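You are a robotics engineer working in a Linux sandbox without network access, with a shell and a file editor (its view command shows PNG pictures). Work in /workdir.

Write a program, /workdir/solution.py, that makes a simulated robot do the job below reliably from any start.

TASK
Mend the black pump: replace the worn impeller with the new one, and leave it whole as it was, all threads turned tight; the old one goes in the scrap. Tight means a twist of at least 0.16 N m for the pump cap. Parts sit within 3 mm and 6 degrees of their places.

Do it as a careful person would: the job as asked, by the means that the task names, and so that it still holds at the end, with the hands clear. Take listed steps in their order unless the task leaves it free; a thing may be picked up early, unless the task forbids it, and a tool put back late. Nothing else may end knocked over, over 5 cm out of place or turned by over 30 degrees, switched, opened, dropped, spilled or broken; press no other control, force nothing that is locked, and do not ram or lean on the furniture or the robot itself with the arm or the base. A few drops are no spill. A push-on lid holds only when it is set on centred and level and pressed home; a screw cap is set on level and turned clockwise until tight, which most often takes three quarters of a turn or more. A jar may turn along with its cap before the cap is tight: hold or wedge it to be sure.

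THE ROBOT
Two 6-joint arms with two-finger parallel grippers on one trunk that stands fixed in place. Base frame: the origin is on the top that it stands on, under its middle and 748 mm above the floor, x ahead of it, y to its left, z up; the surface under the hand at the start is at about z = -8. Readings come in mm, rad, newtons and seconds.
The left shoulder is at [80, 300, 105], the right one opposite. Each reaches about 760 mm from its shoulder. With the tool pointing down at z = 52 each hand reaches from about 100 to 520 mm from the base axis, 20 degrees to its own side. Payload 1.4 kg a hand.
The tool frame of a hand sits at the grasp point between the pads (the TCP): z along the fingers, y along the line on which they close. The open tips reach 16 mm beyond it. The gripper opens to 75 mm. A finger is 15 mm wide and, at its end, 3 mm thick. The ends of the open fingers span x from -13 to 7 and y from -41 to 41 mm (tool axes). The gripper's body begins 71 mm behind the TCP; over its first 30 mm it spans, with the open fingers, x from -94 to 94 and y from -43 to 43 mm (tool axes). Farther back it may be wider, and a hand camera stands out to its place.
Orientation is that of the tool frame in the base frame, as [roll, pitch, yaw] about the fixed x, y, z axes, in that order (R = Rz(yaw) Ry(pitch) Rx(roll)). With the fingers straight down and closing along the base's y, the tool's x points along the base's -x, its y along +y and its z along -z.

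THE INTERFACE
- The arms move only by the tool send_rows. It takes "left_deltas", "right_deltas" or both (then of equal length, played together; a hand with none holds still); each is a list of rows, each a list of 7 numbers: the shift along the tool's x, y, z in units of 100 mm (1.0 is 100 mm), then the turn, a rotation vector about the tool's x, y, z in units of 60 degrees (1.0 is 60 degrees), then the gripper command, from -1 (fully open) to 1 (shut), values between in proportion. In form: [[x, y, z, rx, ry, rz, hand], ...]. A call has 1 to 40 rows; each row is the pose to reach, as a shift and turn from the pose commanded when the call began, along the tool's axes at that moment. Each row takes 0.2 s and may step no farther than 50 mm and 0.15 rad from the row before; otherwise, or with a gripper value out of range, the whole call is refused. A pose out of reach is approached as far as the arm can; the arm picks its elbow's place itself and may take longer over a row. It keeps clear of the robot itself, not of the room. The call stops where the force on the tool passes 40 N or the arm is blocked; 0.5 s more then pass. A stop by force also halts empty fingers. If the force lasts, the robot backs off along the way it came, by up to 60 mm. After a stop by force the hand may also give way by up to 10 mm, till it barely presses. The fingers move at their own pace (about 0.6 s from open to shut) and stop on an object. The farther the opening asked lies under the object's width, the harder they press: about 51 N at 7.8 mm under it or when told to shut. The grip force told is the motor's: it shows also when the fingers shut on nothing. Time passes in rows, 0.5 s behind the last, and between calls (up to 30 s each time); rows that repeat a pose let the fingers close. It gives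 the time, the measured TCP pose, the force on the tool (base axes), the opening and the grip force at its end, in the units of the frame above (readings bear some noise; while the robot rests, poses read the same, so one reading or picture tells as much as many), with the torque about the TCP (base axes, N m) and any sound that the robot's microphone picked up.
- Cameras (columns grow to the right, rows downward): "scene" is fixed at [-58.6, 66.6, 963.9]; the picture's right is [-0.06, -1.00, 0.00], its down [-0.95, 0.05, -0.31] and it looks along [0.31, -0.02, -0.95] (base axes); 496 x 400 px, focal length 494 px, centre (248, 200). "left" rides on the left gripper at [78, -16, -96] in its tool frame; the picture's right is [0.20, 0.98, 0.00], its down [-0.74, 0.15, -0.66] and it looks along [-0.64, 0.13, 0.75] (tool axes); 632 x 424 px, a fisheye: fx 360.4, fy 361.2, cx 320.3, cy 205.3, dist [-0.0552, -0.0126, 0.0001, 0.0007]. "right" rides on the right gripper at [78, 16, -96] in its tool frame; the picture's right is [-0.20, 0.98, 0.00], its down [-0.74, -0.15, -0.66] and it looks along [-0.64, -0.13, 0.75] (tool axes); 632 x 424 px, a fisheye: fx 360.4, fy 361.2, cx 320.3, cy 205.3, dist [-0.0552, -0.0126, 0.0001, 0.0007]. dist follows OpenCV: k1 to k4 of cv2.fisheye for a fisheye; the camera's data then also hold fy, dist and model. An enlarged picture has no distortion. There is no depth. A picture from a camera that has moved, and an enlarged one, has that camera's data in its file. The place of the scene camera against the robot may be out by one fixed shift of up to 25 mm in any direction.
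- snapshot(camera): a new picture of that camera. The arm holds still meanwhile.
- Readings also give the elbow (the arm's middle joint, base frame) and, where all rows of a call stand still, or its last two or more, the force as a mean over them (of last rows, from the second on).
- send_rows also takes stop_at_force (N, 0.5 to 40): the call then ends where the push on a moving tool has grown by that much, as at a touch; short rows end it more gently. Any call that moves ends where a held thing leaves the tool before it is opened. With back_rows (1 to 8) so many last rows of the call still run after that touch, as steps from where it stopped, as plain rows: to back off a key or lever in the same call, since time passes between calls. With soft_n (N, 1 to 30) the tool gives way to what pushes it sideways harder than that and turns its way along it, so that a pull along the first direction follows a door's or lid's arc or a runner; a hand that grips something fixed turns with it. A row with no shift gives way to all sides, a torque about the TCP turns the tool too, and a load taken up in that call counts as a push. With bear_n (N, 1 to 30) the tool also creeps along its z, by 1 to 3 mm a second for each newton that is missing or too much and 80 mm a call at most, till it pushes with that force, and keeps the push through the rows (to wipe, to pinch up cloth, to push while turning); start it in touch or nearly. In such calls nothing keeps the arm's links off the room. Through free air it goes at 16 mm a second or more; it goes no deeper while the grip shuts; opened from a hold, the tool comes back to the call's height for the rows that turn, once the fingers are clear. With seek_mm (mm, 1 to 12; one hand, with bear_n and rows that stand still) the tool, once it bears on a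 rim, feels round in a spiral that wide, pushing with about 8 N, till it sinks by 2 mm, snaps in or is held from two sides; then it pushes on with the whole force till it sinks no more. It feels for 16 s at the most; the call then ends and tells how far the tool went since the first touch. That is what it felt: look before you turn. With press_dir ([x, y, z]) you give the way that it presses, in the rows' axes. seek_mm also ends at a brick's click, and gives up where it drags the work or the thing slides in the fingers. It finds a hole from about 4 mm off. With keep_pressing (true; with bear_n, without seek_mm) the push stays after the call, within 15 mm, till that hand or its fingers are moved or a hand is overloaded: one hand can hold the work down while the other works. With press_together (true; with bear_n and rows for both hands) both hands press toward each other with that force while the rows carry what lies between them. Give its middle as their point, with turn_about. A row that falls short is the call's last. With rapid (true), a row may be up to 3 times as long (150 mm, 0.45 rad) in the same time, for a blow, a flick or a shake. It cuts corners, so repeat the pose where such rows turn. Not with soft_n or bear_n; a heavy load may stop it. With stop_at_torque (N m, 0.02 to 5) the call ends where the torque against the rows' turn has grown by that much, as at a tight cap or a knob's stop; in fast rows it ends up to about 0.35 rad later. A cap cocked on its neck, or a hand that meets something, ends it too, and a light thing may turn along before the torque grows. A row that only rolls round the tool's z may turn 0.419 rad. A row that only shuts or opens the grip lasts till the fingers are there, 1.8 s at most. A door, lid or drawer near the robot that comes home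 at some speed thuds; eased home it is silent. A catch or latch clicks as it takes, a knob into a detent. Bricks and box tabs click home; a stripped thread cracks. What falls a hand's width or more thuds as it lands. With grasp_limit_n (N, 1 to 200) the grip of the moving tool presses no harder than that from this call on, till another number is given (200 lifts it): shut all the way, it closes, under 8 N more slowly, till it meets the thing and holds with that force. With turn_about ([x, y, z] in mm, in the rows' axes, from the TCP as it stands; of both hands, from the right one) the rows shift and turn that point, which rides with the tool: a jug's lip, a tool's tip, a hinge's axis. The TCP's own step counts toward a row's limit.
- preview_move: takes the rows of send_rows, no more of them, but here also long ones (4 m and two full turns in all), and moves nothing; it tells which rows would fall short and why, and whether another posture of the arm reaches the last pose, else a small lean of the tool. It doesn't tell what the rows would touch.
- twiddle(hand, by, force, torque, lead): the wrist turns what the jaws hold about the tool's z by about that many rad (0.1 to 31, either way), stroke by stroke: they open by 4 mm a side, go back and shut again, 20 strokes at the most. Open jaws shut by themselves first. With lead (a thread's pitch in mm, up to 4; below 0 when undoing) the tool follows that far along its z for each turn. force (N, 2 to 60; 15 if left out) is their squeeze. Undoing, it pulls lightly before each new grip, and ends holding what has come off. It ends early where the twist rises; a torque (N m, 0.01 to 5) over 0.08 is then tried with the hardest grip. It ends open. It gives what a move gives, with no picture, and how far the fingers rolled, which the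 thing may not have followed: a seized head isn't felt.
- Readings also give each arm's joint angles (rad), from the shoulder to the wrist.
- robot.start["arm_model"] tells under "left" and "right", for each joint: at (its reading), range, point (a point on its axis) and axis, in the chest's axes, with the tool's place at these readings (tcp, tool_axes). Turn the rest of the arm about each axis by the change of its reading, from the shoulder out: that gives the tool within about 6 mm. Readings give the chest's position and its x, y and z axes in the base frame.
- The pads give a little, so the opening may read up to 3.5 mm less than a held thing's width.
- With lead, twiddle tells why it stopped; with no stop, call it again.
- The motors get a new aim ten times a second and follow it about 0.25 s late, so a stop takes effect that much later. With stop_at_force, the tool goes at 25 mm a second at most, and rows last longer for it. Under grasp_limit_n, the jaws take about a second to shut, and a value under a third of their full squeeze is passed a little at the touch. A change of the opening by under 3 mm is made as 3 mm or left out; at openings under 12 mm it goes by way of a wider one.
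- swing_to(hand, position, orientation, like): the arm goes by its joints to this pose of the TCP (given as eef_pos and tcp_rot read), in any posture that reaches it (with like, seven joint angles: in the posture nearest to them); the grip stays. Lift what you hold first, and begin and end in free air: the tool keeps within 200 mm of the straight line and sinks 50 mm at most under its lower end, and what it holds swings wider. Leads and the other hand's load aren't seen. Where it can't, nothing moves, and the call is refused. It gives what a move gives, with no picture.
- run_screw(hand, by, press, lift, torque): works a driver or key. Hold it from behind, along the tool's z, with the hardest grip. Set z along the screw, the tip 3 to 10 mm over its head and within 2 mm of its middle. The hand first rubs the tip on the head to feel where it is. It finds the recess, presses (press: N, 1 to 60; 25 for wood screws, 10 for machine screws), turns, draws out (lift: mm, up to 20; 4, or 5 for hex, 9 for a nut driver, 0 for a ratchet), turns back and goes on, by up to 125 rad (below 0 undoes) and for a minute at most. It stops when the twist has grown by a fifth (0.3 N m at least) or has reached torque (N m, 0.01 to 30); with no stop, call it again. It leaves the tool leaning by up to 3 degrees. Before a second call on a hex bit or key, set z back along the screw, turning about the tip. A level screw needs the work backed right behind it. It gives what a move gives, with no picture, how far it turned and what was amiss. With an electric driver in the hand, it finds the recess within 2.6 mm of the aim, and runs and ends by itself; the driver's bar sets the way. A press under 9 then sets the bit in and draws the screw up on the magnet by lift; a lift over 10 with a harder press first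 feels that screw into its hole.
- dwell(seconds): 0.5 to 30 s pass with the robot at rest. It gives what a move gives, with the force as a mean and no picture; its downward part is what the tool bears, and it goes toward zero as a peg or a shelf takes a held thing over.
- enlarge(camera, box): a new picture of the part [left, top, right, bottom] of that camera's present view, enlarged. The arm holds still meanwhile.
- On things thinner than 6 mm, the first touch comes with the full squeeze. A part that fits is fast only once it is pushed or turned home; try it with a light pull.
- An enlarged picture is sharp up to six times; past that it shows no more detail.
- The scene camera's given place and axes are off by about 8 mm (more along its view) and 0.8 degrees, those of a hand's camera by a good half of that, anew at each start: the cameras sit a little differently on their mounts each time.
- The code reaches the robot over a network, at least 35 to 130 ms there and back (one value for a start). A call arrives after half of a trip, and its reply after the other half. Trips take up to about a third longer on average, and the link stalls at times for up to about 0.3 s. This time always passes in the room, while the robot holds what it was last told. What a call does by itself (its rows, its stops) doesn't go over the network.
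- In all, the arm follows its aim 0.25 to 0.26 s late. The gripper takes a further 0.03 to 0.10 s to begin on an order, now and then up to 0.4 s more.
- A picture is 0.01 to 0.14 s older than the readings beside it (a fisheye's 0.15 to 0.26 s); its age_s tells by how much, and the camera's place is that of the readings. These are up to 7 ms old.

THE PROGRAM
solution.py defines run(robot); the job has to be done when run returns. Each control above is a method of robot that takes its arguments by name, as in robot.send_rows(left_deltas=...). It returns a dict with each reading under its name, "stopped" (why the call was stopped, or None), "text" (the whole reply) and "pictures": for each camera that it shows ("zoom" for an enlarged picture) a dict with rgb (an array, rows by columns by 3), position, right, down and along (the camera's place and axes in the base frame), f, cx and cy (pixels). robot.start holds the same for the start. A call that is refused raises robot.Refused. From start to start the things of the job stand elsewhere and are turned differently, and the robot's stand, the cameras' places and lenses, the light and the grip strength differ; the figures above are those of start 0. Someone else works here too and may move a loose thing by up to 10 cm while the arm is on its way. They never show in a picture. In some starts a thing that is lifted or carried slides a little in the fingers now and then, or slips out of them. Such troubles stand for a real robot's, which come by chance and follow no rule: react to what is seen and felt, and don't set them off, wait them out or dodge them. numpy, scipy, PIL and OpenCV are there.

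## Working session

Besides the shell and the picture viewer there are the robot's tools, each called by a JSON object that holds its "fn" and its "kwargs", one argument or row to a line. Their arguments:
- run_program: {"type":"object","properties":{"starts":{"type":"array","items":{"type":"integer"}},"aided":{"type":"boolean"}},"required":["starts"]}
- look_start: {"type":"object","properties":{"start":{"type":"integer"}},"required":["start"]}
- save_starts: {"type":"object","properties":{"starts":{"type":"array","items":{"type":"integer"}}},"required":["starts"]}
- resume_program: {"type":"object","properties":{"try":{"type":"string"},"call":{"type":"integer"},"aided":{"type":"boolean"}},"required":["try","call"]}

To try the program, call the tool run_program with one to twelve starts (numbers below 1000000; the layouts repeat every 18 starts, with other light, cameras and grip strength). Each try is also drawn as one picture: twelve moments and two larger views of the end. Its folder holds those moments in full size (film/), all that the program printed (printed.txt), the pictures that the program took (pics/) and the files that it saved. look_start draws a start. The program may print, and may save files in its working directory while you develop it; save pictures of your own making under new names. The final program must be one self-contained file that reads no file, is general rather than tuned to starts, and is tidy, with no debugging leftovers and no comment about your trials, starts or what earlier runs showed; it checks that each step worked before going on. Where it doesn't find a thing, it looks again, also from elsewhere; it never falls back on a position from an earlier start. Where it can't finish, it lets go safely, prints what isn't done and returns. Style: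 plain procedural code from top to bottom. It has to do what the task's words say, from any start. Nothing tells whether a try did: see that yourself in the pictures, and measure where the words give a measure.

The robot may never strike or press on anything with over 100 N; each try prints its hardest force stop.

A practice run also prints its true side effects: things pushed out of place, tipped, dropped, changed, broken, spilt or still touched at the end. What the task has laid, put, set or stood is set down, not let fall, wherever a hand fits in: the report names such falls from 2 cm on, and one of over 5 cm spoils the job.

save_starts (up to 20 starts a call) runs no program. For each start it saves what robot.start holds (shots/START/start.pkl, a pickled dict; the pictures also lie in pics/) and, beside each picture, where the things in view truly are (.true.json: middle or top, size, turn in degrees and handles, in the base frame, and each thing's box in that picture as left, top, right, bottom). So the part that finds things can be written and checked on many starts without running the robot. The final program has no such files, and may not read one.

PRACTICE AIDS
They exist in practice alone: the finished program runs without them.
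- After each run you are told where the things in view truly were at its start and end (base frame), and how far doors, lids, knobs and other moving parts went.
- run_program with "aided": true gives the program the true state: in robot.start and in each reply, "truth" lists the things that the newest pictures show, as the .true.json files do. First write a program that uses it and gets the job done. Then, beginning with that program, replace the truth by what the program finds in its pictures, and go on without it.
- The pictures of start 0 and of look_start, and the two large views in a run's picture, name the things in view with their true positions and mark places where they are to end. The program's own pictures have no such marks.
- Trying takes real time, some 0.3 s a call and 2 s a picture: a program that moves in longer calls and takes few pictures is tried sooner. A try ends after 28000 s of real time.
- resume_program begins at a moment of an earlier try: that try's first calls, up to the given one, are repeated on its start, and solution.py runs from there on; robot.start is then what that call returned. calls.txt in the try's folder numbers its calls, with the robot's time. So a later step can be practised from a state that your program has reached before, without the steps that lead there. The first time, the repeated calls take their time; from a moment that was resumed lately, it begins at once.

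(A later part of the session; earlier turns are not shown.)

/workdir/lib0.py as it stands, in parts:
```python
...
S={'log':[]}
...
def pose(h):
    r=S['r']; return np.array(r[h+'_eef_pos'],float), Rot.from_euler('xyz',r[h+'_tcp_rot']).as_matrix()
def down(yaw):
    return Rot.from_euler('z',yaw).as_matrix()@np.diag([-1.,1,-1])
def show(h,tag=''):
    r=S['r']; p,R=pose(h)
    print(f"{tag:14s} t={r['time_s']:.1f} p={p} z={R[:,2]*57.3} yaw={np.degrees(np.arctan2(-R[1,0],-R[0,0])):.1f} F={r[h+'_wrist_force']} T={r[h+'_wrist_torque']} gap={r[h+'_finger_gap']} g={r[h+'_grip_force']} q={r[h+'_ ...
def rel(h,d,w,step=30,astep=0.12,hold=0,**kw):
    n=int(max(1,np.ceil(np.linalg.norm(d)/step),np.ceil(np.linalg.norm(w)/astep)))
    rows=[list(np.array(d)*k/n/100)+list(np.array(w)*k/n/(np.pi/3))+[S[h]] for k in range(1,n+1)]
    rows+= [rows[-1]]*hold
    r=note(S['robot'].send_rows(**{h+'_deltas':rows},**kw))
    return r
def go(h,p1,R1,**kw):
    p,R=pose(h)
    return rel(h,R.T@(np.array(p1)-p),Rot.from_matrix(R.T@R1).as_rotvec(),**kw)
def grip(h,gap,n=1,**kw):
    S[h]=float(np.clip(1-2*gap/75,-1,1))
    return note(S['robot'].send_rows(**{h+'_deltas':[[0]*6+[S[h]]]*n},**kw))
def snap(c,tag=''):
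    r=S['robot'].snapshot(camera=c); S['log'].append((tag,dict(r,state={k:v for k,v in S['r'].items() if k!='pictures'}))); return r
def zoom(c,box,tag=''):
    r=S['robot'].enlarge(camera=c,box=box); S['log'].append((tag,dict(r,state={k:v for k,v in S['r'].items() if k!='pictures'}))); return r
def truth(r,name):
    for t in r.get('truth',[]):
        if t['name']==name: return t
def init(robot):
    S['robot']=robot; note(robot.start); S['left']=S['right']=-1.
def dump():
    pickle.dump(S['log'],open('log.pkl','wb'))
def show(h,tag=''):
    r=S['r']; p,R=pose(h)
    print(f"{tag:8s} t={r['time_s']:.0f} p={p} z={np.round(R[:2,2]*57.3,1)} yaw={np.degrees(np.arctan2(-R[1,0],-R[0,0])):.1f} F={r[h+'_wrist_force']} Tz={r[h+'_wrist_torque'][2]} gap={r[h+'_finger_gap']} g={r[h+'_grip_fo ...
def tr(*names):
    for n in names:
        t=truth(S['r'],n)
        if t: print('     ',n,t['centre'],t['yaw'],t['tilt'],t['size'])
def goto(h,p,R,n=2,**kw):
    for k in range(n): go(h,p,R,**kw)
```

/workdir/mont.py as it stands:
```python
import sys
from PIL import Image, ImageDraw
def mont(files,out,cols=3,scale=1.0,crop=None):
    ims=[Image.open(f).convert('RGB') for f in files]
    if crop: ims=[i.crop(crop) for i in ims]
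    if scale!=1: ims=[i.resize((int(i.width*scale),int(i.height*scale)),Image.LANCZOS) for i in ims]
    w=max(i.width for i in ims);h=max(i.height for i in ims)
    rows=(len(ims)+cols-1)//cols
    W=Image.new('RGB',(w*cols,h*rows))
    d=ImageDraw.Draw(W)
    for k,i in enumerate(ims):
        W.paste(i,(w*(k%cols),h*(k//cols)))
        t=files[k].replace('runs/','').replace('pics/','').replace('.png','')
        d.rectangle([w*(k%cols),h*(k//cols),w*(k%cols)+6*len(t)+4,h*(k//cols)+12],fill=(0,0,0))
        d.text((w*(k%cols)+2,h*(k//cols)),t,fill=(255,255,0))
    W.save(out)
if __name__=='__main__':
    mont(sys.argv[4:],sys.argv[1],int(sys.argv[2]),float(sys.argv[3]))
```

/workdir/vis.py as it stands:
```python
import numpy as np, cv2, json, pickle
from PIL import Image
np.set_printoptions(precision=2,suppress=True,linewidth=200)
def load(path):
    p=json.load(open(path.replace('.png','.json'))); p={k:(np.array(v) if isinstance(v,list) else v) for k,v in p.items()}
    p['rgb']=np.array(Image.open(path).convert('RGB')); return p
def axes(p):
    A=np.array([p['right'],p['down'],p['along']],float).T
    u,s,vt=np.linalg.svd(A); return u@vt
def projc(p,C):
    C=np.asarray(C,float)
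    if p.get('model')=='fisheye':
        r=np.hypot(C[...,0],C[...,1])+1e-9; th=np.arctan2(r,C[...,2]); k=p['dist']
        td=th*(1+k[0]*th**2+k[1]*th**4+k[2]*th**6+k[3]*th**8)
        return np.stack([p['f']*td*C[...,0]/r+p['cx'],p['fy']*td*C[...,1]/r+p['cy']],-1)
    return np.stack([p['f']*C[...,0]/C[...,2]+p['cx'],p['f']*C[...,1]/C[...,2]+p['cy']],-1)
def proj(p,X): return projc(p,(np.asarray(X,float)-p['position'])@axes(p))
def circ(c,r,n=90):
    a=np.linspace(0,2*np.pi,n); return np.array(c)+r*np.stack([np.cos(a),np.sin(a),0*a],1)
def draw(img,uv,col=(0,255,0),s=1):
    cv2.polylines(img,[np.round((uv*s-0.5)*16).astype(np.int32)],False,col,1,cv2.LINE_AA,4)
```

```bash
cd /workdir; sed 's/\[74.0, 74.0, 43.0\]//; s/\[\]//' runs/005_start0/printed.txt | grep -v '^turn' | awk '{ if ($1=="pump") printf "%s", $0; else printf "\n%s", $0 }' | cut -c1-260 | head -30; ls runs/005_start0/pics/*.png
```

```text
hover    t=5 p=[285.9  85.9 149.5] z=[0. 0.] yaw=-56.1 F=[-2.3, 2.5, -0.2] Tz=0.04 gap=75.0 g=0.0 q7=-0.192  
down     t=8 p=[289.6  86.8 107.7] z=[0.1 0.1] yaw=-56.3 F=[-0.3, -0.8, 2.5] Tz=-0.01 gap=40.0 g=0.0 q7=-0.206  
grip     t=10 p=[288.2  86.  106.5] z=[-0.3 -0.4] yaw=-56.3 F=[-0.5, -0.5, 3.5] Tz=0.09 gap=12.2 g=51.0 q7=-0.204        pump cap [287.0, 86.0, 86.0] -56.0 0       pump cap [287.0, 86.0, 86.0] -30.0 0       pump cap [287.0, 86.0, 87.0] -2.0 0       pump cap [2
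pull     t=19 p=[287.9  85.8 108.4] z=[-1.3 -0.4] yaw=80.4 F=[-3.3, 2.6, -4.3] Tz=-0.08 gap=12.2 g=51.1 q7=2.021        pump cap [287.0, 86.0, 87.0] 80.0 0 
pull     t=20 p=[287.5  86.7 108.5] z=[-1.5 -0.3] yaw=80.8 F=[-5.7, 2.0, -11.9] Tz=-0.09 gap=12.2 g=51.0 q7=2.026        pump cap [287.0, 86.0, 87.0] 80.0 0 
back     t=23 p=[288.5  85.7 108. ] z=[-1.1 -0.5] yaw=81.0 F=[2.7, -2.9, 5.1] Tz=-0.14 gap=12.2 g=51.3 q7=2.03  
regrip   t=32 p=[286.9  87.6 109.1] z=[-1.6 -0.1] yaw=-101.0 F=[3.4, -2.9, 1.5] Tz=0.01 gap=75.0 g=0.0 q7=-0.911  
grip     t=33 p=[287.3  87.5 109.3] z=[-1.6 -0.1] yaw=-101.0 F=[5.1, -2.4, 0.9] Tz=0.0 gap=53.8 g=51.1 q7=-0.913        pump cap [287.0, 86.0, 86.0] -16.0 0       pump cap [287.0, 86.0, 87.0] 9.0 0       pump cap [287.0, 86.0, 87.0] 37.0 0       pump cap [287.
pull     t=45 p=[287.2  83.9 111.8] z=[-1.2 -1.3] yaw=80.6 F=[-3.7, -0.8, -9.5] Tz=-0.06 gap=53.6 g=50.4 q7=2.025        pump cap [287.0, 86.0, 88.0] 166.0 0 
pull     t=46 p=[287.2  83.9 112.1] z=[-1.3 -1. ] yaw=80.8 F=[-7.4, 0.7, -19.2] Tz=-0.06 gap=53.6 g=49.8 q7=2.03        pump cap [287.0, 86.0, 88.0] 166.0 0 
back     t=49 p=[287.7  83.2 111.7] z=[-1.1 -1.2] yaw=81.0 F=[2.8, -4.4, -0.2] Tz=-0.1 gap=53.6 g=50.3 q7=2.033  
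regrip   t=57 p=[286.6  84.2 112. ] z=[-1.4 -1. ] yaw=-100.6 F=[3.6, -3.8, 2.0] Tz=0.05 gap=74.6 g=0.1 q7=-0.902  
grip     t=59 p=[286.8  84.2 112. ] z=[-1.4 -1.1] yaw=-100.8 F=[4.4, -4.8, 2.1] Tz=0.05 gap=53.8 g=50.9 q7=-0.906        pump cap [287.0, 86.0, 88.0] 165.0 0       pump cap [287.0, 86.0, 88.0] -171.0 0       pump cap [287.0, 86.0, 88.0] -142.0 0       pump cap
pull     t=70 p=[286.9  86.3 114. ] z=[-0.9 -0.5] yaw=80.9 F=[-2.7, 1.2, -10.1] Tz=-0.08 gap=53.6 g=50.1 q7=2.033        pump cap [287.0, 86.0, 90.0] -13.0 0 
pull     t=72 p=[287.2  86.7 114.2] z=[-0.9 -0.1] yaw=81.2 F=[-5.7, 2.5, -16.1] Tz=-0.06 gap=53.6 g=49.6 q7=2.04        pump cap [287.0, 86.0, 90.0] -13.0 0 
back     t=74 p=[288.1  85.5 113.7] z=[-0.7 -0.2] yaw=81.3 F=[3.2, -2.5, 0.1] Tz=-0.1 gap=53.6 g=50.9 q7=2.042  
regrip   t=82 p=[287.8  85.4 113.8] z=[-1.2 -0.2] yaw=-100.1 F=[3.9, -3.2, 0.3] Tz=0.07 gap=74.6 g=0.0 q7=-0.892  
grip     t=84 p=[286.9  85.6 113.8] z=[-1.2 -0.2] yaw=-100.2 F=[4.2, -3.1, 1.8] Tz=0.06 gap=53.5 g=51.8 q7=-0.892        pump cap [287.0, 86.0, 90.0] -14.0 0       pump cap [287.0, 86.0, 90.0] 11.0 0       pump cap [287.0, 86.0, 90.0] 40.0 0       pump cap [28
pull     t=96 p=[287.   85.  115.9] z=[-1.1 -0.6] yaw=80.9 F=[-3.3, 2.2, -10.6] Tz=-0.1 gap=53.5 g=51.1 q7=2.032        pump cap [287.0, 86.0, 91.0] 167.0 0 
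pull     t=97 p=[287.1  85.  116.2] z=[-1.2 -0.1] yaw=81.0 F=[-6.4, 2.5, -17.6] Tz=-0.05 gap=53.5 g=50.6 q7=2.039        pump cap [287.0, 86.0, 91.0] 168.0 0 
back     t=99 p=[288.1  84.4 115.5] z=[-0.9 -0.2] yaw=81.1 F=[3.8, -3.3, 1.9] Tz=-0.13 gap=53.3 g=50.8 q7=2.042  
regrip   t=108 p=[288.3  84.6 116.1] z=[-1.3 -0.2] yaw=-100.2 F=[4.1, -3.2, 1.9] Tz=0.07 gap=75.0 g=0.0 q7=-0.894  
lift     t=109 p=[288.2  85.3 129.3] z=[-1.3 -0.1] yaw=-100.4 F=[0.3, 0.7, -2.5] Tz=0.06 gap=75.0 g=0.0 q7=-0.897        pump cap [287.0, 86.0, 91.0] 167.0 0 
[{'name': 'new impeller', 'centre': [253.0, -163.0, 4.0], 'size': [48.0, 48.0, 24.0], 'yaw': 133.0, 'tilt': 0, 'foot_top_z': [-8.0, 16.0]}, {'name': 'pump cap', 'centre': [287.0, 86.0, 91.0], 'size': , 'yaw': 167.0, 'tilt': 0, 'foot_top_z': [70.0, 113.0]}, {'n
runs/005_start0/pics/000_left.png
runs/005_start0/pics/000_right.png
runs/005_start0/pics/000_scene.png
runs/005_start0/pics/008_left.png
runs/005_start0/pics/010_left.png
runs/005_start0/pics/028_left.png
runs/005_start0/pics/048_left.png
runs/005_start0/pics/068_left.png
runs/005_start0/pics/087_left.png
runs/005_start0/pics/089_left.png
```

```bash
cd /workdir; cat > lg.py <<'E'
import pickle,sys,numpy as np
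from scipy.spatial.transform import Rotation as Rot
L=pickle.load(open(f'runs/{sys.argv[1]}/log.pkl','rb')); h=sys.argv[2]; a,b=int(sys.argv[3]),int(sys.argv[4])
for i,(tag,r) in enumerate(L):
    if not a<=i<=b or 'time_s' not in r: continue
    R=Rot.from_euler('xyz',r[h+'_tcp_rot']).as_matrix()
    print(i,r['time_s'],r[h+'_eef_pos'],round(np.degrees(np.arctan2(-R[1,0],-R[0,0]))),r[h+'_wrist_force'],r[h+'_wrist_torque'][2],r[h+'_finger_gap'],r[h+'_grip_force'],[(t['centre'],t['yaw'],t['tilt']) for t in r.get('truth',[]) if t['name'] in sys.argv[5:]])
E
python3 lg.py 005_start0 left 14 24 'pump cap'; sed -n 14,28p runs/005_start0/calls.txt;  P=runs/005_start0/pics; python3 mont.py pics/m.png 3 0.8 $P/008_left.png $P/010_left.png $P/028_left.png
```

```text
14 17.7 [288.1, 85.3, 108.1] 79 [0.5, -0.2, 3.5] -0.11 12.2 50.4 [([287.0, 86.0, 87.0], 78.0, 0)]
15 19.2 [287.9, 85.8, 108.4] 80 [-3.3, 2.6, -4.3] -0.08 12.2 51.1 [([287.0, 86.0, 87.0], 80.0, 0)]
16 20.5 [287.5, 86.7, 108.5] 81 [-5.7, 2.0, -11.9] -0.09 12.2 51.0 [([287.0, 86.0, 87.0], 80.0, 0)]
17 22.6 [288.5, 85.7, 108.0] 81 [2.7, -2.9, 5.1] -0.14 12.2 51.3 [([287.0, 86.0, 87.0], 80.0, 0)]
18 24.9 [287.7, 84.9, 108.2] 81 [-0.8, -0.7, 0.0] -0.01 75.0 0.2 [([287.0, 86.0, 87.0], 80.0, 0)]
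19 28.0 [298.0, 85.5, 102.6] -5 [-3.5, 2.0, -0.6] 0.11 75.0 0.0 [([287.0, 86.0, 87.0], 58.0, 0)]
20 31.1 [286.5, 88.9, 101.8] -99 [3.3, -3.6, 1.0] 0.04 75.0 0.0 [([287.0, 86.0, 86.0], -16.0, 0)]
21 31.9 [286.9, 87.6, 109.1] -101 [3.4, -2.9, 1.5] 0.01 75.0 0.0 [([287.0, 86.0, 86.0], -16.0, 0)]
22 33.4 [287.3, 87.5, 109.3] -101 [5.1, -2.4, 0.9] 0.0 53.8 51.1 [([287.0, 86.0, 86.0], -16.0, 0)]
24 35.0 [285.6, 88.8, 109.4] -76 [-1.6, 4.1, -0.2] -0.05 53.8 51.1 [([287.0, 86.0, 87.0], 9.0, 0)]
14 17.7 s send_rows
15 19.2 s send_rows
16 20.5 s send_rows
17 22.6 s send_rows
18 24.9 s send_rows
19 28.0 s send_rows
20 31.1 s send_rows
21 31.9 s send_rows
22 33.4 s send_rows
23 33.6 s snapshot
24 35.0 s send_rows
25 36.7 s send_rows
26 38.2 s send_rows
27 39.6 s send_rows
28 41.1 s send_rows
```

View /workdir/pics/m.png

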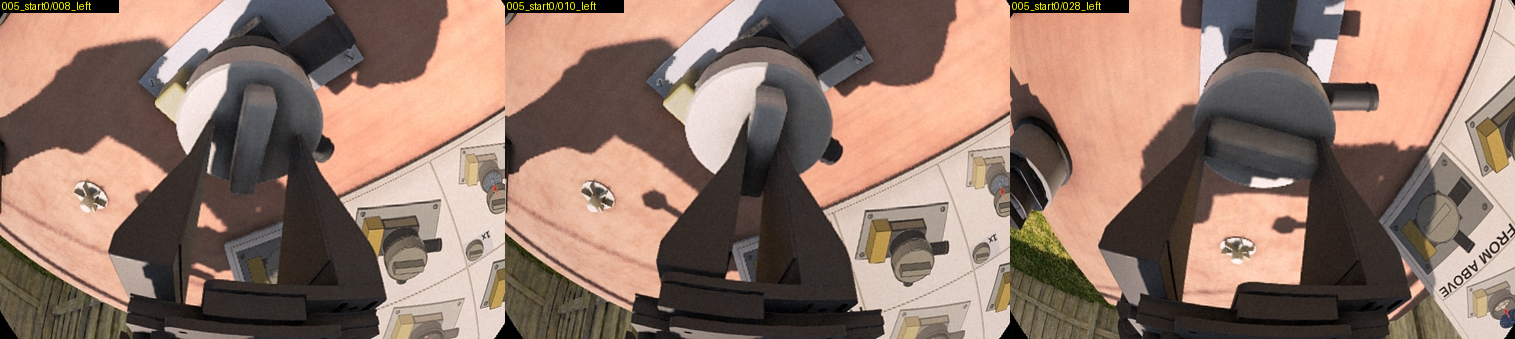

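```bash
cd /workdir; tail -5 runs/005_start0/calls.txt; cat > e3.py <<'E'
def run(robot):
    init(robot); h='left'
    show(h,'start')
    c=np.array([287,86,91.])
    for stroke in range(4):
        t=truth(S['r'],'pump cap'); c=np.array(t['centre']); y=np.radians((t['yaw']+150)%180-150)
        goto(h,c+[0,0,50],down(y),astep=0.14,n=3); show(h,'hover')
        grip(h,40)
        goto(h,c+[1,1,22],down(y),step=10); show(h,'down')
        grip(h,0,n=3); show(h,'grip'); tr('pump cap')
        off=False
        while S['r'][h+'_joint angles'][6]<1.85:
            a=min(0.8,2.0-S['r'][h+'_joint angles'][6])
            rel(h,[0,0,-a/6.28*3],[0,0,-a],astep=0.14); show(h,'turn'); tr('pump cap')
            z0=pose(h)[0][2]
            rel(h,[0,0,-16],[0,0,0],step=4); show(h,'pull'); tr('pump cap')
            if pose(h)[0][2]-z0>5: off=True;break
            rel(h,[0,0,16],[0,0,0],step=4)
        if off: break
        grip(h,50,n=2)
        rel(h,[0,0,-30],[0,0,0],step=10)
    snap(h)
    rel(h,[0,0,-25],[0,0,0],step=10); show(h,'lift'); tr('pump cap')
    snap(h)
    goto(h,[300,220,140],down(0.3)); show(h,'aside'); tr('pump cap')
    snap(h)
    r=zoom('scene',[195,130,280,210]); print(r['truth'])
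    dump()
E
cat lib0.py e3.py > solution.py
```

```text
68 106.7 s send_rows
69 107.5 s send_rows
70 107.7 s snapshot
71 108.7 s send_rows
72 108.9 s snapshot
```

{"fn": "resume_program", "kwargs": {
  "try": "005_start0",
  "call": 71,
  "aided": true
}}

```text
start 0: the program ran to its end; ended at 165 s after 49 calls; force stops 0; side effects: none; picture: runs/006_start0/film.png
truly, at the start (base frame, mm): new impeller middle [253.0, -163.0, 4.0], turned 133.0 degrees; pump cap middle [287.0, 86.0, 86.0], turned -56.0 degrees; scrap tray top [191.0, 251.0, -4.0], turned -117.0 degrees; scrap middle [191.0, 251.0, 5.0], turned -117.0 degrees; leaflet middle [571.0, 74.0, 125.0], turned -102.0 degrees
truly, at the end (base frame, mm): new impeller middle [253.0, -163.0, 4.0], turned 133.0 degrees; pump cap middle [287.0, 86.0, 92.0], turned -103.0 degrees; scrap tray top [191.0, 251.0, -4.0], turned -117.0 degrees; scrap middle [191.0, 251.0, 5.0], turned -117.0 degrees; leaflet middle [571.0, 74.0, 125.0], turned -102.0 degrees
gap=49.6 g=0.1 q7=2.049  [('left hand out of reach, approached as far as the arm can', 'row 1 (row 1: joint 4, 6 at its end (1 is at the shoulder); short by 2.0 mm and 0.14 rad)')]
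down     t=146 p=[297.5  94.6 162.6] z=[-0.7  0.4] yaw=83.7 F=[-2.0, 0.4, -1.9] Tz=-0.01 gap=39.6 g=0.1 q7=2.049  [('left hand out of reach, approached as far as the arm can', 'row 1 (row 1: joint 6 at its end (1 is at the shoulder); short by 2.0 mm and 0.105 rad)')]
grip     t=148 p=[298.1  95.4 162.7] z=[-0.7  0.4] yaw=84.0 F=[-0.9, -0.2, -0.9] Tz=-0.05 gap=0.0 g=39.7 q7=2.051  []
      pump cap [287.0, 86.0, 92.0] -103.0 0 [74.0, 74.0, 43.0]
hover    t=153 p=[299.3  97.8 174.7] z=[-0.8 -0.2] yaw=84.7 F=[0.0, 0.1, -1.7] Tz=-0.01 gap=49.7 g=0.1 q7=2.049  [('left hand out of reach, approached as far as the arm can', 'row 1 (row 1: joint 4, 6 at its end (1 is at the shoulder); short by 2.0 mm and 0.14 rad)')]
down     t=156 p=[300.   99.1 174.5] z=[-0.7 -0.2] yaw=85.0 F=[-0.3, -0.4, -0.3] Tz=-0.04 gap=39.8 g=0.1 q7=2.049  [('left hand out of reach, approached as far as the arm can', 'row 1 (row 1: joint 4, 6 at its end (1 is at the shoulder); short by 2.0 mm and 0.105 rad)')]
grip     t=157 p=[300.3  99.6 174.6] z=[-0.9 -0.3] yaw=85.1 F=[-1.7, -0.6, -0.6] Tz=0.0 gap=0.0 g=39.2 q7=2.049  []
      pump cap [287.0, 86.0, 92.0] -103.0 0 [74.0, 74.0, 43.0]
lift     t=161 p=[300.4  99.5 174.9] z=[-0.9 -0.6] yaw=85.3 F=[-1.7, 0.1, -1.6] Tz=-0.01 gap=50.4 g=0.1 q7=2.049  [('left hand out of reach, approached as far as the arm can', 'row 1 (row 1: joint 4, 6 at its end (1 is at the shoulder); short by 8.0 mm and 0.0 rad)')]
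      pump cap [287.0, 86.0, 92.0] -103.0 0 [74.0, 74.0, 43.0]
aside    t=165 p=[299.9 219.7 140.4] z=[ 0.1 -0.4] yaw=15.9 F=[4.2, -1.7, 2.3] Tz=0.01 gap=50.4 g=0.0 q7=0.511  []
      pump cap [287.0, 86.0, 92.0] -103.0 0 [74.0, 74.0, 43.0]
[{'name': 'new impeller', 'centre': [253.0, -163.0, 4.0], 'size': [48.0, 48.0, 24.0], 'yaw': 133.0, 'tilt': 0, 'foot_top_z': [-8.0, 16.0]}, {'name': 'pump cap', 'centre': [287.0, 86.0, 92.0], 'size': [74.0, 74.0, 43.0], 'yaw': -103.0, 'tilt': 0, 'foot_top_z': [70.0, 113.0]}, {'name': 'scrap tray', 'top': [191.0, 251.0, -4.0], 'size': [124.0, 94.0], 'yaw': -117.0}, {'name': 'scrap', 'centre': [191.0, 251.0, 5.0], 'size': [130.0, 100.0, 25.0], 'yaw': -117.0, 'tilt': 0, 'foot_top_z': [-8.0, 17.0]}, {'name': 'leaflet', 'centre': [571.0, 74.0, 125.0], 'size': [420.0, 193.0, 265.0], 'yaw': -102.0, 'tilt': 0, 'foot_top_z': [-8.0, 258.0]}]
```

```bash
cd /workdir; cat >> lib0.py <<'E'
def yawof(R): return np.arctan2(-R[1,0],-R[0,0])
def turnto(h,p1,y1):
    p,R=pose(h); q=S['r'][h+'_joint angles']
    y0=yawof(R); ref=(q[6]-q[0]) if h=='left' else (q[0]-q[6])
    y0=ref+(y0-ref+np.pi)%(2*np.pi)-np.pi
    if abs(y1-y0)>1.5: go(h,(p+p1)/2,down((y0+y1)/2),astep=0.14)
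    goto(h,p1,down(y1),astep=0.14)
E
sed -i 's/goto(h,c+\[0,0,50\],down(y),astep=0.14,n=3)/turnto(h,c+[0,0,50],y)/' e3.py; cat lib0.py e3.py > solution.py
```

```text
(no output)
```

{"fn": "resume_program", "kwargs": {
  "try": "005_start0",
  "call": 71,
  "aided": true
}}

```text
start 0: the program ran to its end; ended at 152 s after 31 calls; force stops 0; side effects: pump cap is still touched; picture: runs/007_start0/film.png
truly, at the start (base frame, mm): new impeller middle [253.0, -163.0, 4.0], turned 133.0 degrees; pump cap middle [287.0, 86.0, 86.0], turned -56.0 degrees; scrap tray top [191.0, 251.0, -4.0], turned -117.0 degrees; scrap middle [191.0, 251.0, 5.0], turned -117.0 degrees; leaflet middle [571.0, 74.0, 125.0], turned -102.0 degrees
truly, at the end (base frame, mm): new impeller middle [253.0, -163.0, 4.0], turned 133.0 degrees; coin strainer middle [287.0, 86.0, 73.0], turned -96.0 degrees; pump cap middle [299.0, 220.0, 118.0], turned 17.0 degrees; worn impeller middle [287.0, 86.0, 49.0], turned -96.0 degrees; scrap tray top [191.0, 251.0, -4.0], turned -117.0 degrees; scrap middle [191.0, 251.0, 5.0], turned -117.0 degrees; leaflet middle [571.0, 74.0, 125.0], turned -102.0 degrees
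=1.166  []
      pump cap [287.0, 86.0, 91.0] -149.0 0 [74.0, 74.0, 43.0]
turn     t=125 p=[288.5  84.4 112.1] z=[-0.5 -0.9] yaw=76.3 F=[2.4, -2.7, 3.1] Tz=-0.07 gap=12.0 g=50.8 q7=1.948  []
      pump cap [287.0, 86.0, 92.0] -104.0 0 [74.0, 74.0, 43.0]
pull     t=126 p=[287.3  85.1 112.4] z=[-0.9 -0.6] yaw=77.2 F=[-3.9, 1.5, -11.3] Tz=-0.07 gap=12.0 g=50.6 q7=1.963  []
      pump cap [287.0, 86.0, 92.0] -103.0 0 [74.0, 74.0, 43.0]
hover    t=138 p=[286.8  88.  143.1] z=[-0.1  0.1] yaw=-104.6 F=[4.2, -2.1, 2.0] Tz=0.07 gap=50.1 g=0.1 q7=-0.958  []
down     t=141 p=[289.   85.4 116. ] z=[ 0.4 -0.4] yaw=-103.3 F=[2.4, -1.3, 1.4] Tz=-0.1 gap=40.0 g=0.0 q7=-0.935  []
grip     t=143 p=[287.6  85.3 115.6] z=[ 0.1 -0.5] yaw=-102.8 F=[0.4, -1.7, 1.2] Tz=-0.01 gap=12.0 g=50.9 q7=-0.927  []
      pump cap [287.0, 86.0, 92.0] -103.0 0 [74.0, 74.0, 43.0]
turn     t=145 p=[286.8  86.7 116.1] z=[ 1.1 -1.2] yaw=-58.9 F=[-3.7, 3.9, 0.7] Tz=-0.05 gap=12.2 g=51.0 q7=-0.239  []
      pump cap [287.0, 86.0, 93.0] -59.0 1 [74.0, 74.0, 43.0]
pull     t=146 p=[286.9  86.  130. ] z=[ 1.2 -1.2] yaw=-57.2 F=[-4.8, 3.8, -3.6] Tz=-0.02 gap=12.2 g=51.0 q7=-0.211  []
      pump cap [287.0, 85.0, 106.0] -58.0 2 [74.0, 74.0, 43.0]
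lift     t=148 p=[286.7  85.9 157.6] z=[ 1.7 -1.7] yaw=-57.2 F=[-5.4, 3.6, -2.6] Tz=-0.07 gap=12.2 g=50.5 q7=-0.211  []
      pump cap [287.0, 85.0, 134.0] -58.0 2 [74.0, 74.0, 43.0]
aside    t=152 p=[299.1 220.  140.6] z=[-0.1  0.5] yaw=17.4 F=[4.5, -1.1, 1.0] Tz=-0.05 gap=12.0 g=51.1 q7=0.541  []
      pump cap [299.0, 220.0, 118.0] 17.0 1 [74.0, 74.0, 43.0]
[{'name': 'new impeller', 'centre': [253.0, -163.0, 4.0], 'size': [48.0, 48.0, 24.0], 'yaw': 133.0, 'tilt': 0, 'foot_top_z': [-8.0, 16.0]}, {'name': 'coin strainer', 'centre': [287.0, 86.0, 73.0], 'size': [61.0, 61.0, 20.0], 'yaw': -96.0, 'tilt': 0, 'foot_top_z': [63.0, 83.0]}, {'name': 'pump cap', 'centre': [299.0, 220.0, 118.0], 'size': [74.0, 74.0, 43.0], 'yaw': 17.0, 'tilt': 1, 'foot_top_z': [95.0, 140.0]}, {'name': 'worn impeller', 'centre': [287.0, 86.0, 49.0], 'size': [48.0, 48.0, 24.0], 'yaw': -96.0, 'tilt': 0, 'foot_top_z': [37.0, 61.0]}, {'name': 'scrap tray', 'top': [191.0, 251.0, -4.0], 'size': [124.0, 94.0], 'yaw': -117.0}, {'name': 'scrap', 'centre': [191.0, 251.0, 5.0], 'size': [130.0, 100.0, 25.0], 'yaw': -117.0, 'tilt': 0, 'foot_top_z': [-8.0, 17.0]}, {'name': 'leaflet', 'centre': [571.0, 74.0, 125.0], 'size': [420.0, 193.0, 265.0], 'yaw': -102.0, 'tilt': 0, 'foot_top_z': [-8.0, 258.0]}]
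```

```bash
cd /workdir; tail -3 runs/007_start0/calls.txt; cat > e4.py <<'E'
def setdown(h,xy,z,yaw,names):
    goto(h,[xy[0],xy[1],z+25],down(yaw)); show(h,'over')
    rel(h,[0,0,45],[0,0,0],step=4,stop_at_force=6); show(h,'touch'); tr(*names)
    grip(h,40,n=2); show(h,'open'); tr(*names)
    rel(h,[0,0,-50],[0,0,0],step=15); show(h,'up'); tr(*names)
ZB=[220,10,440,230]
def run(robot):
    init(robot); h='left'; S[h]=1
    zoom(h,ZB)
    setdown(h,[400,300],35,0.0,['pump cap'])
    snap(h)
    goto(h,[330,200,140],down(0),n=1)
    c=np.array([287,86,83.])
    goto(h,c+[0,0,40],down(-0.6)); show(h,'hover'); snap(h); zoom(h,ZB)
    grip(h,30)
    goto(h,c+[1,1,5],down(-0.6),step=8); show(h,'down'); zoom(h,ZB)
    grip(h,0,n=3); show(h,'grip'); tr('coin strainer')
    for k in range(3):
        rel(h,[0,0,-12],[0,0,0],step=4); show(h,'pull'); tr('coin strainer')
    zoom(h,ZB)
    goto(h,[300,200,130],down(0),n=1); zoom(h,ZB)
    setdown(h,[320,220],17,0.0,['coin strainer'])
    zoom(h,ZB)
    goto(h,[320,200,140],down(0),n=1)
    c=np.array([287,86,61.])
    goto(h,c+[0,0,50],down(-0.6)); show(h,'hover'); snap(h); zoom(h,ZB)
    grip(h,26)
    goto(h,c+[1,1,30],down(-0.6),step=8); show(h,'down'); zoom(h,ZB)
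    goto(h,c+[1,1,7],down(-0.6),step=8); show(h,'down'); zoom(h,ZB)
    grip(h,0,n=3); show(h,'grip'); tr('worn impeller')
    for k in range(10):
        rel(h,[0,0,-7],[0,0,0],step=4); show(h,'pull'); tr('worn impeller')
    zoom(h,ZB)
    goto(h,[300,150,130],down(-0.6),n=1); zoom(h,ZB); snap(h)
    r=zoom('scene',[205,140,270,200]); print(r['truth'])
    dump()
E
cat lib0.py e4.py > solution.py
```

```text
100 151.5 s send_rows
101 151.7 s snapshot
102 151.8 s enlarge
```

{"fn": "resume_program", "kwargs": {
  "try": "007_start0",
  "call": 100,
  "aided": true
}}

```text
start 0: the program ran to its end; ended at 209 s after 57 calls; force stops 0; side effects: pump impeller worn is still touched; picture: runs/008_start0/film.png
truly, at the start (base frame, mm): new impeller middle [253.0, -163.0, 4.0], turned 133.0 degrees; pump cap middle [287.0, 86.0, 86.0], turned -56.0 degrees; scrap tray top [191.0, 251.0, -4.0], turned -117.0 degrees; scrap middle [191.0, 251.0, 5.0], turned -117.0 degrees; leaflet middle [571.0, 74.0, 125.0], turned -102.0 degrees
truly, at the end (base frame, mm): new impeller middle [253.0, -163.0, 4.0], turned 133.0 degrees; coin strainer middle [324.0, 221.0, 2.0], turned -61.0 degrees; pump cap middle [408.0, 302.0, 14.0], turned -1.0 degrees; worn impeller middle [300.0, 146.0, 119.0], turned -95.0 degrees; scrap tray top [191.0, 251.0, -4.0], turned -117.0 degrees; scrap middle [191.0, 251.0, 5.0], turned -117.0 degrees; leaflet middle [571.0, 74.0, 125.0], turned -102.0 degrees
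 gap=14.4 g=51.0 q7=0.133  []
      worn impeller [288.0, 86.0, 49.0] -96.0 1 [48.0, 48.0, 24.0]
pull     t=200 p=[285.5  87.9  68.8] z=[-1.5  0.6] yaw=-34.4 F=[-6.6, 4.5, -9.7] Tz=-0.03 gap=14.4 g=51.0 q7=0.133  []
      worn impeller [288.0, 86.0, 50.0] -96.0 1 [48.0, 48.0, 24.0]
pull     t=201 p=[285.8  87.8  73.4] z=[-1.8  1. ] yaw=-34.3 F=[-4.9, 2.8, -9.1] Tz=-0.04 gap=14.4 g=50.9 q7=0.133  []
      worn impeller [288.0, 85.0, 54.0] -96.0 2 [48.0, 48.0, 24.0]
pull     t=202 p=[287.5  88.3  85.2] z=[-1.5  1.4] yaw=-34.2 F=[-0.4, 1.1, -2.7] Tz=0.02 gap=14.4 g=51.5 q7=0.133  []
      worn impeller [290.0, 86.0, 66.0] -96.0 2 [48.0, 48.0, 24.0]
pull     t=203 p=[288.1  88.   91.3] z=[-1.6  1.5] yaw=-34.2 F=[-0.4, 0.4, -3.5] Tz=-0.01 gap=14.4 g=51.0 q7=0.133  []
      worn impeller [290.0, 86.0, 72.0] -96.0 2 [48.0, 48.0, 24.0]
pull     t=204 p=[289.   87.1  98.5] z=[-1.4  1.3] yaw=-34.3 F=[0.0, -0.6, -2.6] Tz=-0.03 gap=14.4 g=50.3 q7=0.133  []
      worn impeller [291.0, 85.0, 79.0] -96.0 2 [48.0, 48.0, 24.0]
pull     t=205 p=[289.2  87.2 105.1] z=[-1.5  1.4] yaw=-34.3 F=[0.5, -0.2, -2.5] Tz=0.0 gap=14.4 g=50.9 q7=0.133  []
      worn impeller [291.0, 85.0, 86.0] -96.0 2 [48.0, 48.0, 24.0]
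pull     t=206 p=[289.6  86.6 113.9] z=[-1.3  1.3] yaw=-34.3 F=[0.5, 0.1, -2.5] Tz=0.0 gap=14.4 g=50.7 q7=0.133  []
      worn impeller [292.0, 85.0, 95.0] -96.0 2 [48.0, 48.0, 24.0]
pull     t=207 p=[290.1  86.5 120.6] z=[-1.2  1.2] yaw=-34.3 F=[-1.0, 0.6, -1.9] Tz=-0.05 gap=14.4 g=50.9 q7=0.133  []
      worn impeller [292.0, 84.0, 102.0] -96.0 2 [48.0, 48.0, 24.0]
[{'name': 'new impeller', 'centre': [253.0, -163.0, 4.0], 'size': [48.0, 48.0, 24.0], 'yaw': 133.0, 'tilt': 0, 'foot_top_z': [-8.0, 16.0]}, {'name': 'coin strainer', 'centre': [324.0, 221.0, 2.0], 'size': [61.0, 61.0, 20.0], 'yaw': -61.0, 'tilt': 0, 'foot_top_z': [-8.0, 12.0]}, {'name': 'pump cap', 'centre': [408.0, 302.0, 14.0], 'size': [74.0, 74.0, 43.0], 'yaw': -1.0, 'tilt': 0, 'foot_top_z': [-8.0, 35.0]}, {'name': 'worn impeller', 'centre': [300.0, 146.0, 119.0], 'size': [48.0, 48.0, 24.0], 'yaw': -95.0, 'tilt': 0, 'foot_top_z': [107.0, 131.0]}, {'name': 'scrap tray', 'top': [191.0, 251.0, -4.0], 'size': [124.0, 94.0], 'yaw': -117.0}, {'name': 'scrap', 'centre': [191.0, 251.0, 5.0], 'size': [130.0, 100.0, 25.0], 'yaw': -117.0, 'tilt': 0, 'foot_top_z': [-8.0, 17.0]}, {'name': 'leaflet', 'centre': [571.0, 74.0, 125.0], 'size': [420.0, 193.0, 265.0], 'yaw': -102.0, 'tilt': 0, 'foot_top_z': [-8.0, 258.0]}]
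```

```bash
cd /workdir; cat > pr.sh <<'E'
sed -E 's/\[[0-9.]+, [0-9.]+, [0-9.]+\]$//; s/ \[\]$//' runs/$1/printed.txt | awk '{ if ($0 ~ /^     /) printf "%s", $0; else printf "\n%s", $0 }' | tr -s ' ' | cut -c1-${2:-230}
E
R=$(ls runs | tail -1); sh pr.sh $R; ls runs/$R/pics/*.png | xargs -n1 basename | tr '\n' ' '
```

```text
over t=154 p=[402.7 300.7 60.4] z=[ 0.7 -0.3] yaw=-0.1 F=[-5.5, -0.5, -1.6] Tz=0.05 gap=12.0 g=50.9 q7=-0.005 
touch t=158 p=[407.1 300.7 37.1] z=[ 1.4 -0.3] yaw=-0.6 F=[-2.1, -0.5, 1.1] Tz=0.0 gap=12.0 g=50.6 q7=-0.014 stopped in row 12 (left hand): the force on the tool changed by as much as was asked; the commanded pose now lies on the 
open t=159 p=[407.1 301. 37.1] z=[ 1.4 -0.3] yaw=-0.6 F=[-1.6, -0.4, 0.2] Tz=0.04 gap=40.0 g=0.2 q7=-0.016 pump cap [408.0, 302.0, 14.0] -1.0 0 
up t=160 p=[406.4 301.2 75.9] z=[-0.3 -0.4] yaw=-0.7 F=[-1.0, -1.5, -3.2] Tz=0.07 gap=40.0 g=0.0 q7=-0.016 pump cap [408.0, 302.0, 14.0] -1.0 0 
hover t=165 p=[286.3 86.9 123.2] z=[0.1 0.1] yaw=-34.4 F=[-3.8, 3.9, -1.9] Tz=0.03 gap=40.0 g=0.1 q7=0.136 
down t=169 p=[289.5 85.4 87.9] z=[ 0.3 -0.1] yaw=-34.8 F=[-0.5, 0.3, 1.5] Tz=0.02 gap=30.1 g=0.1 q7=0.129 
grip t=170 p=[288.6 85.4 87.2] z=[ 0.1 -0.2] yaw=-34.7 F=[-0.3, -1.0, 5.5] Tz=0.03 gap=11.8 g=51.0 q7=0.129 coin strainer [288.0, 86.0, 73.0] -96.0 0 
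pull t=172 p=[287.8 86. 90.2] z=[-0. 0.1] yaw=-34.7 F=[-4.0, 2.8, -1.9] Tz=0.02 gap=11.6 g=51.1 q7=0.129 coin strainer [287.0, 86.0, 76.0] -96.0 0 
pull t=173 p=[287.1 87. 101.4] z=[-0.5 0.3] yaw=-34.7 F=[-3.3, 1.6, -2.9] Tz=-0.03 gap=11.6 g=50.6 q7=0.129 coin strainer [286.0, 87.0, 87.0] -96.0 1 
pull t=174 p=[287.5 86.7 113.7] z=[-0.4 0.3] yaw=-34.8 F=[-3.0, 2.1, -2.2] Tz=-0.03 gap=11.6 g=51.0 q7=0.129 coin strainer [287.0, 87.0, 99.0] -96.0 1 
over t=179 p=[323.8 219.4 41.9] z=[1.1 0. ] yaw=0.2 F=[-0.7, -2.0, 2.0] Tz=0.06 gap=11.6 g=51.3 q7=0.262 
touch t=182 p=[324.8 220.8 15.5] z=[1.1 0. ] yaw=-0.0 F=[-0.8, 0.1, 1.2] Tz=-0.01 gap=11.6 g=50.8 q7=0.253 stopped in row 11 (left hand): the force on the tool changed by as much as was asked; the commanded pose now lies on the ro
open t=183 p=[324.8 221. 15.5] z=[ 1.1 -0.1] yaw=-0.3 F=[-0.4, -0.1, -0.3] Tz=0.04 gap=39.6 g=0.0 q7=0.248 coin strainer [324.0, 221.0, 2.0] -61.0 0 
up t=184 p=[324.4 220.9 56.7] z=[-0.3 0.3] yaw=-0.3 F=[-0.2, -0.8, -2.5] Tz=0.0 gap=39.6 g=0.0 q7=0.248 coin strainer [324.0, 221.0, 2.0] -61.0 0 
hover t=189 p=[286.6 83.8 113. ] z=[ 0.1 -0.4] yaw=-35.0 F=[-3.3, 2.8, -0.7] Tz=0.03 gap=39.6 g=0.1 q7=0.131 
down t=192 p=[289.4 86.1 91.1] z=[ 0.1 -0.3] yaw=-34.6 F=[-0.7, 0.2, 1.8] Tz=0.01 gap=25.6 g=0.0 q7=0.127 
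down t=194 p=[287. 89.1 67.5] z=[-0.1 0.2] yaw=-34.6 F=[-3.3, 2.5, 1.8] Tz=-0.03 gap=25.6 g=0.1 q7=0.129 
grip t=197 p=[285.7 87.1 67.3] z=[-0.5 -0.3] yaw=-34.3 F=[-2.4, 1.4, 3.4] Tz=-0.03 gap=14.4 g=50.7 q7=0.133 worn impeller [288.0, 86.0, 49.0] -96.0 0 
pull t=198 p=[285.4 87.5 67.6] z=[-0.5 -0.2] yaw=-34.3 F=[-5.1, 2.6, -1.5] Tz=-0.06 gap=14.4 g=51.1 q7=0.133 worn impeller [288.0, 86.0, 49.0] -96.0 0 
pull t=199 p=[285.2 88. 68.3] z=[-0.9 0.1] yaw=-34.3 F=[-5.3, 4.7, -6.2] Tz=-0.08 gap=14.4 g=51.0 q7=0.133 worn impeller [288.0, 86.0, 49.0] -96.0 1 
pull t=200 p=[285.5 87.9 68.8] z=[-1.5 0.6] yaw=-34.4 F=[-6.6, 4.5, -9.7] Tz=-0.03 gap=14.4 g=51.0 q7=0.133 worn impeller [288.0, 86.0, 50.0] -96.0 1 
pull t=201 p=[285.8 87.8 73.4] z=[-1.8 1. ] yaw=-34.3 F=[-4.9, 2.8, -9.1] Tz=-0.04 gap=14.4 g=50.9 q7=0.133 worn impeller [288.0, 85.0, 54.0] -96.0 2 
pull t=202 p=[287.5 88.3 85.2] z=[-1.5 1.4] yaw=-34.2 F=[-0.4, 1.1, -2.7] Tz=0.02 gap=14.4 g=51.5 q7=0.133 worn impeller [290.0, 86.0, 66.0] -96.0 2 
pull t=203 p=[288.1 88. 91.3] z=[-1.6 1.5] yaw=-34.2 F=[-0.4, 0.4, -3.5] Tz=-0.01 gap=14.4 g=51.0 q7=0.133 worn impeller [290.0, 86.0, 72.0] -96.0 2 
pull t=204 p=[289. 87.1 98.5] z=[-1.4 1.3] yaw=-34.3 F=[0.0, -0.6, -2.6] Tz=-0.03 gap=14.4 g=50.3 q7=0.133 worn impeller [291.0, 85.0, 79.0] -96.0 2 
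pull t=205 p=[289.2 87.2 105.1] z=[-1.5 1.4] yaw=-34.3 F=[0.5, -0.2, -2.5] Tz=0.0 gap=14.4 g=50.9 q7=0.133 worn impeller [291.0, 85.0, 86.0] -96.0 2 
pull t=206 p=[289.6 86.6 113.9] z=[-1.3 1.3] yaw=-34.3 F=[0.5, 0.1, -2.5] Tz=0.0 gap=14.4 g=50.7 q7=0.133 worn impeller [292.0, 85.0, 95.0] -96.0 2 
pull t=207 p=[290.1 86.5 120.6] z=[-1.2 1.2] yaw=-34.3 F=[-1.0, 0.6, -1.9] Tz=-0.05 gap=14.4 g=50.9 q7=0.133 worn impeller [292.0, 84.0, 102.0] -96.0 2 
[{'name': 'new impeller', 'centre': [253.0, -163.0, 4.0], 'size': [48.0, 48.0, 24.0], 'yaw': 133.0, 'tilt': 0, 'foot_top_z': [-8.0, 16.0]}, {'name': 'coin strainer', 'centre': [324.0, 221.0, 2.0], 'size': [61.0, 61.0, 20.0], 'yaw'
127_zoom.png 134_left.png 138_left.png 139_zoom.png 144_zoom.png 149_zoom.png 151_zoom.png 158_zoom.png 163_left.png 164_zoom.png 168_zoom.png 171_zoom.png 184_zoom.png 187_zoom.png 188_left.png 189_zoom.png 
```

```bash
cd /workdir; P=runs/008_start0/pics; python3 mont.py pics/m.png 4 0.62 $P/{127,139,144,149,151,158,164,168,171,184,187,189}_zoom.png; grep -o "stopped in row 12.*" runs/008_start0/printed.txt
```

```text
stopped in row 12 (left hand): the force on the tool changed by as much as was asked; the commanded pose now lies on the row's line, as far along as the tool got [('stopped in row 12 (left hand)', "the force on the tool changed by as much as was asked; the commanded pose now lies on the row's line, as far along as the tool got")]
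```

View /workdir/pics/m.png

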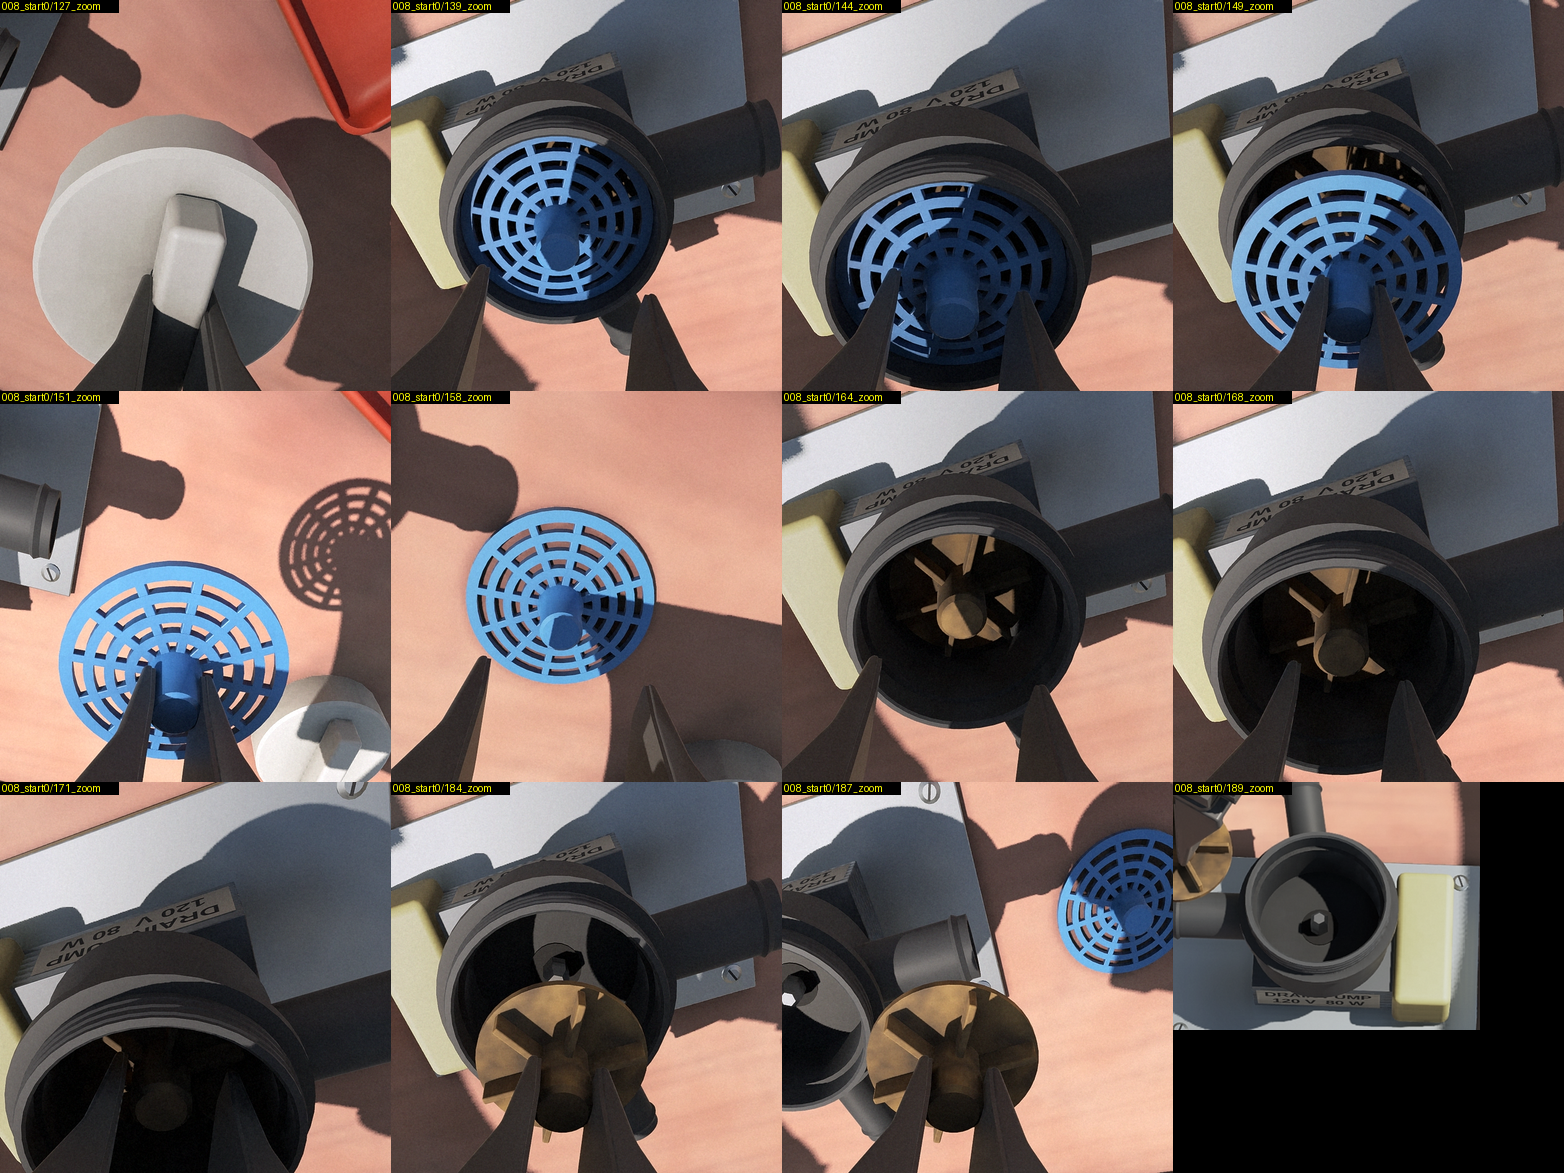

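```bash
cd /workdir; P=runs/008_start0/pics; python3 - <<'E'
from PIL import Image
import numpy as np
P='runs/008_start0/pics/'
a=np.array(Image.open(P+'184_zoom.png').convert('RGB'))/255.
b=np.array(Image.open(P+'189_zoom.png').convert('RGB').resize((866,800),Image.LANCZOS))/255.
a=np.array(Image.fromarray((a*255).astype('u1')).crop((60,100,500,540)).resize((800,800),Image.LANCZOS))/255.
Image.fromarray((np.hstack([a,b])**0.6*255).astype('u1')).save('pics/m.png')
E
```

```text
(no output)
```

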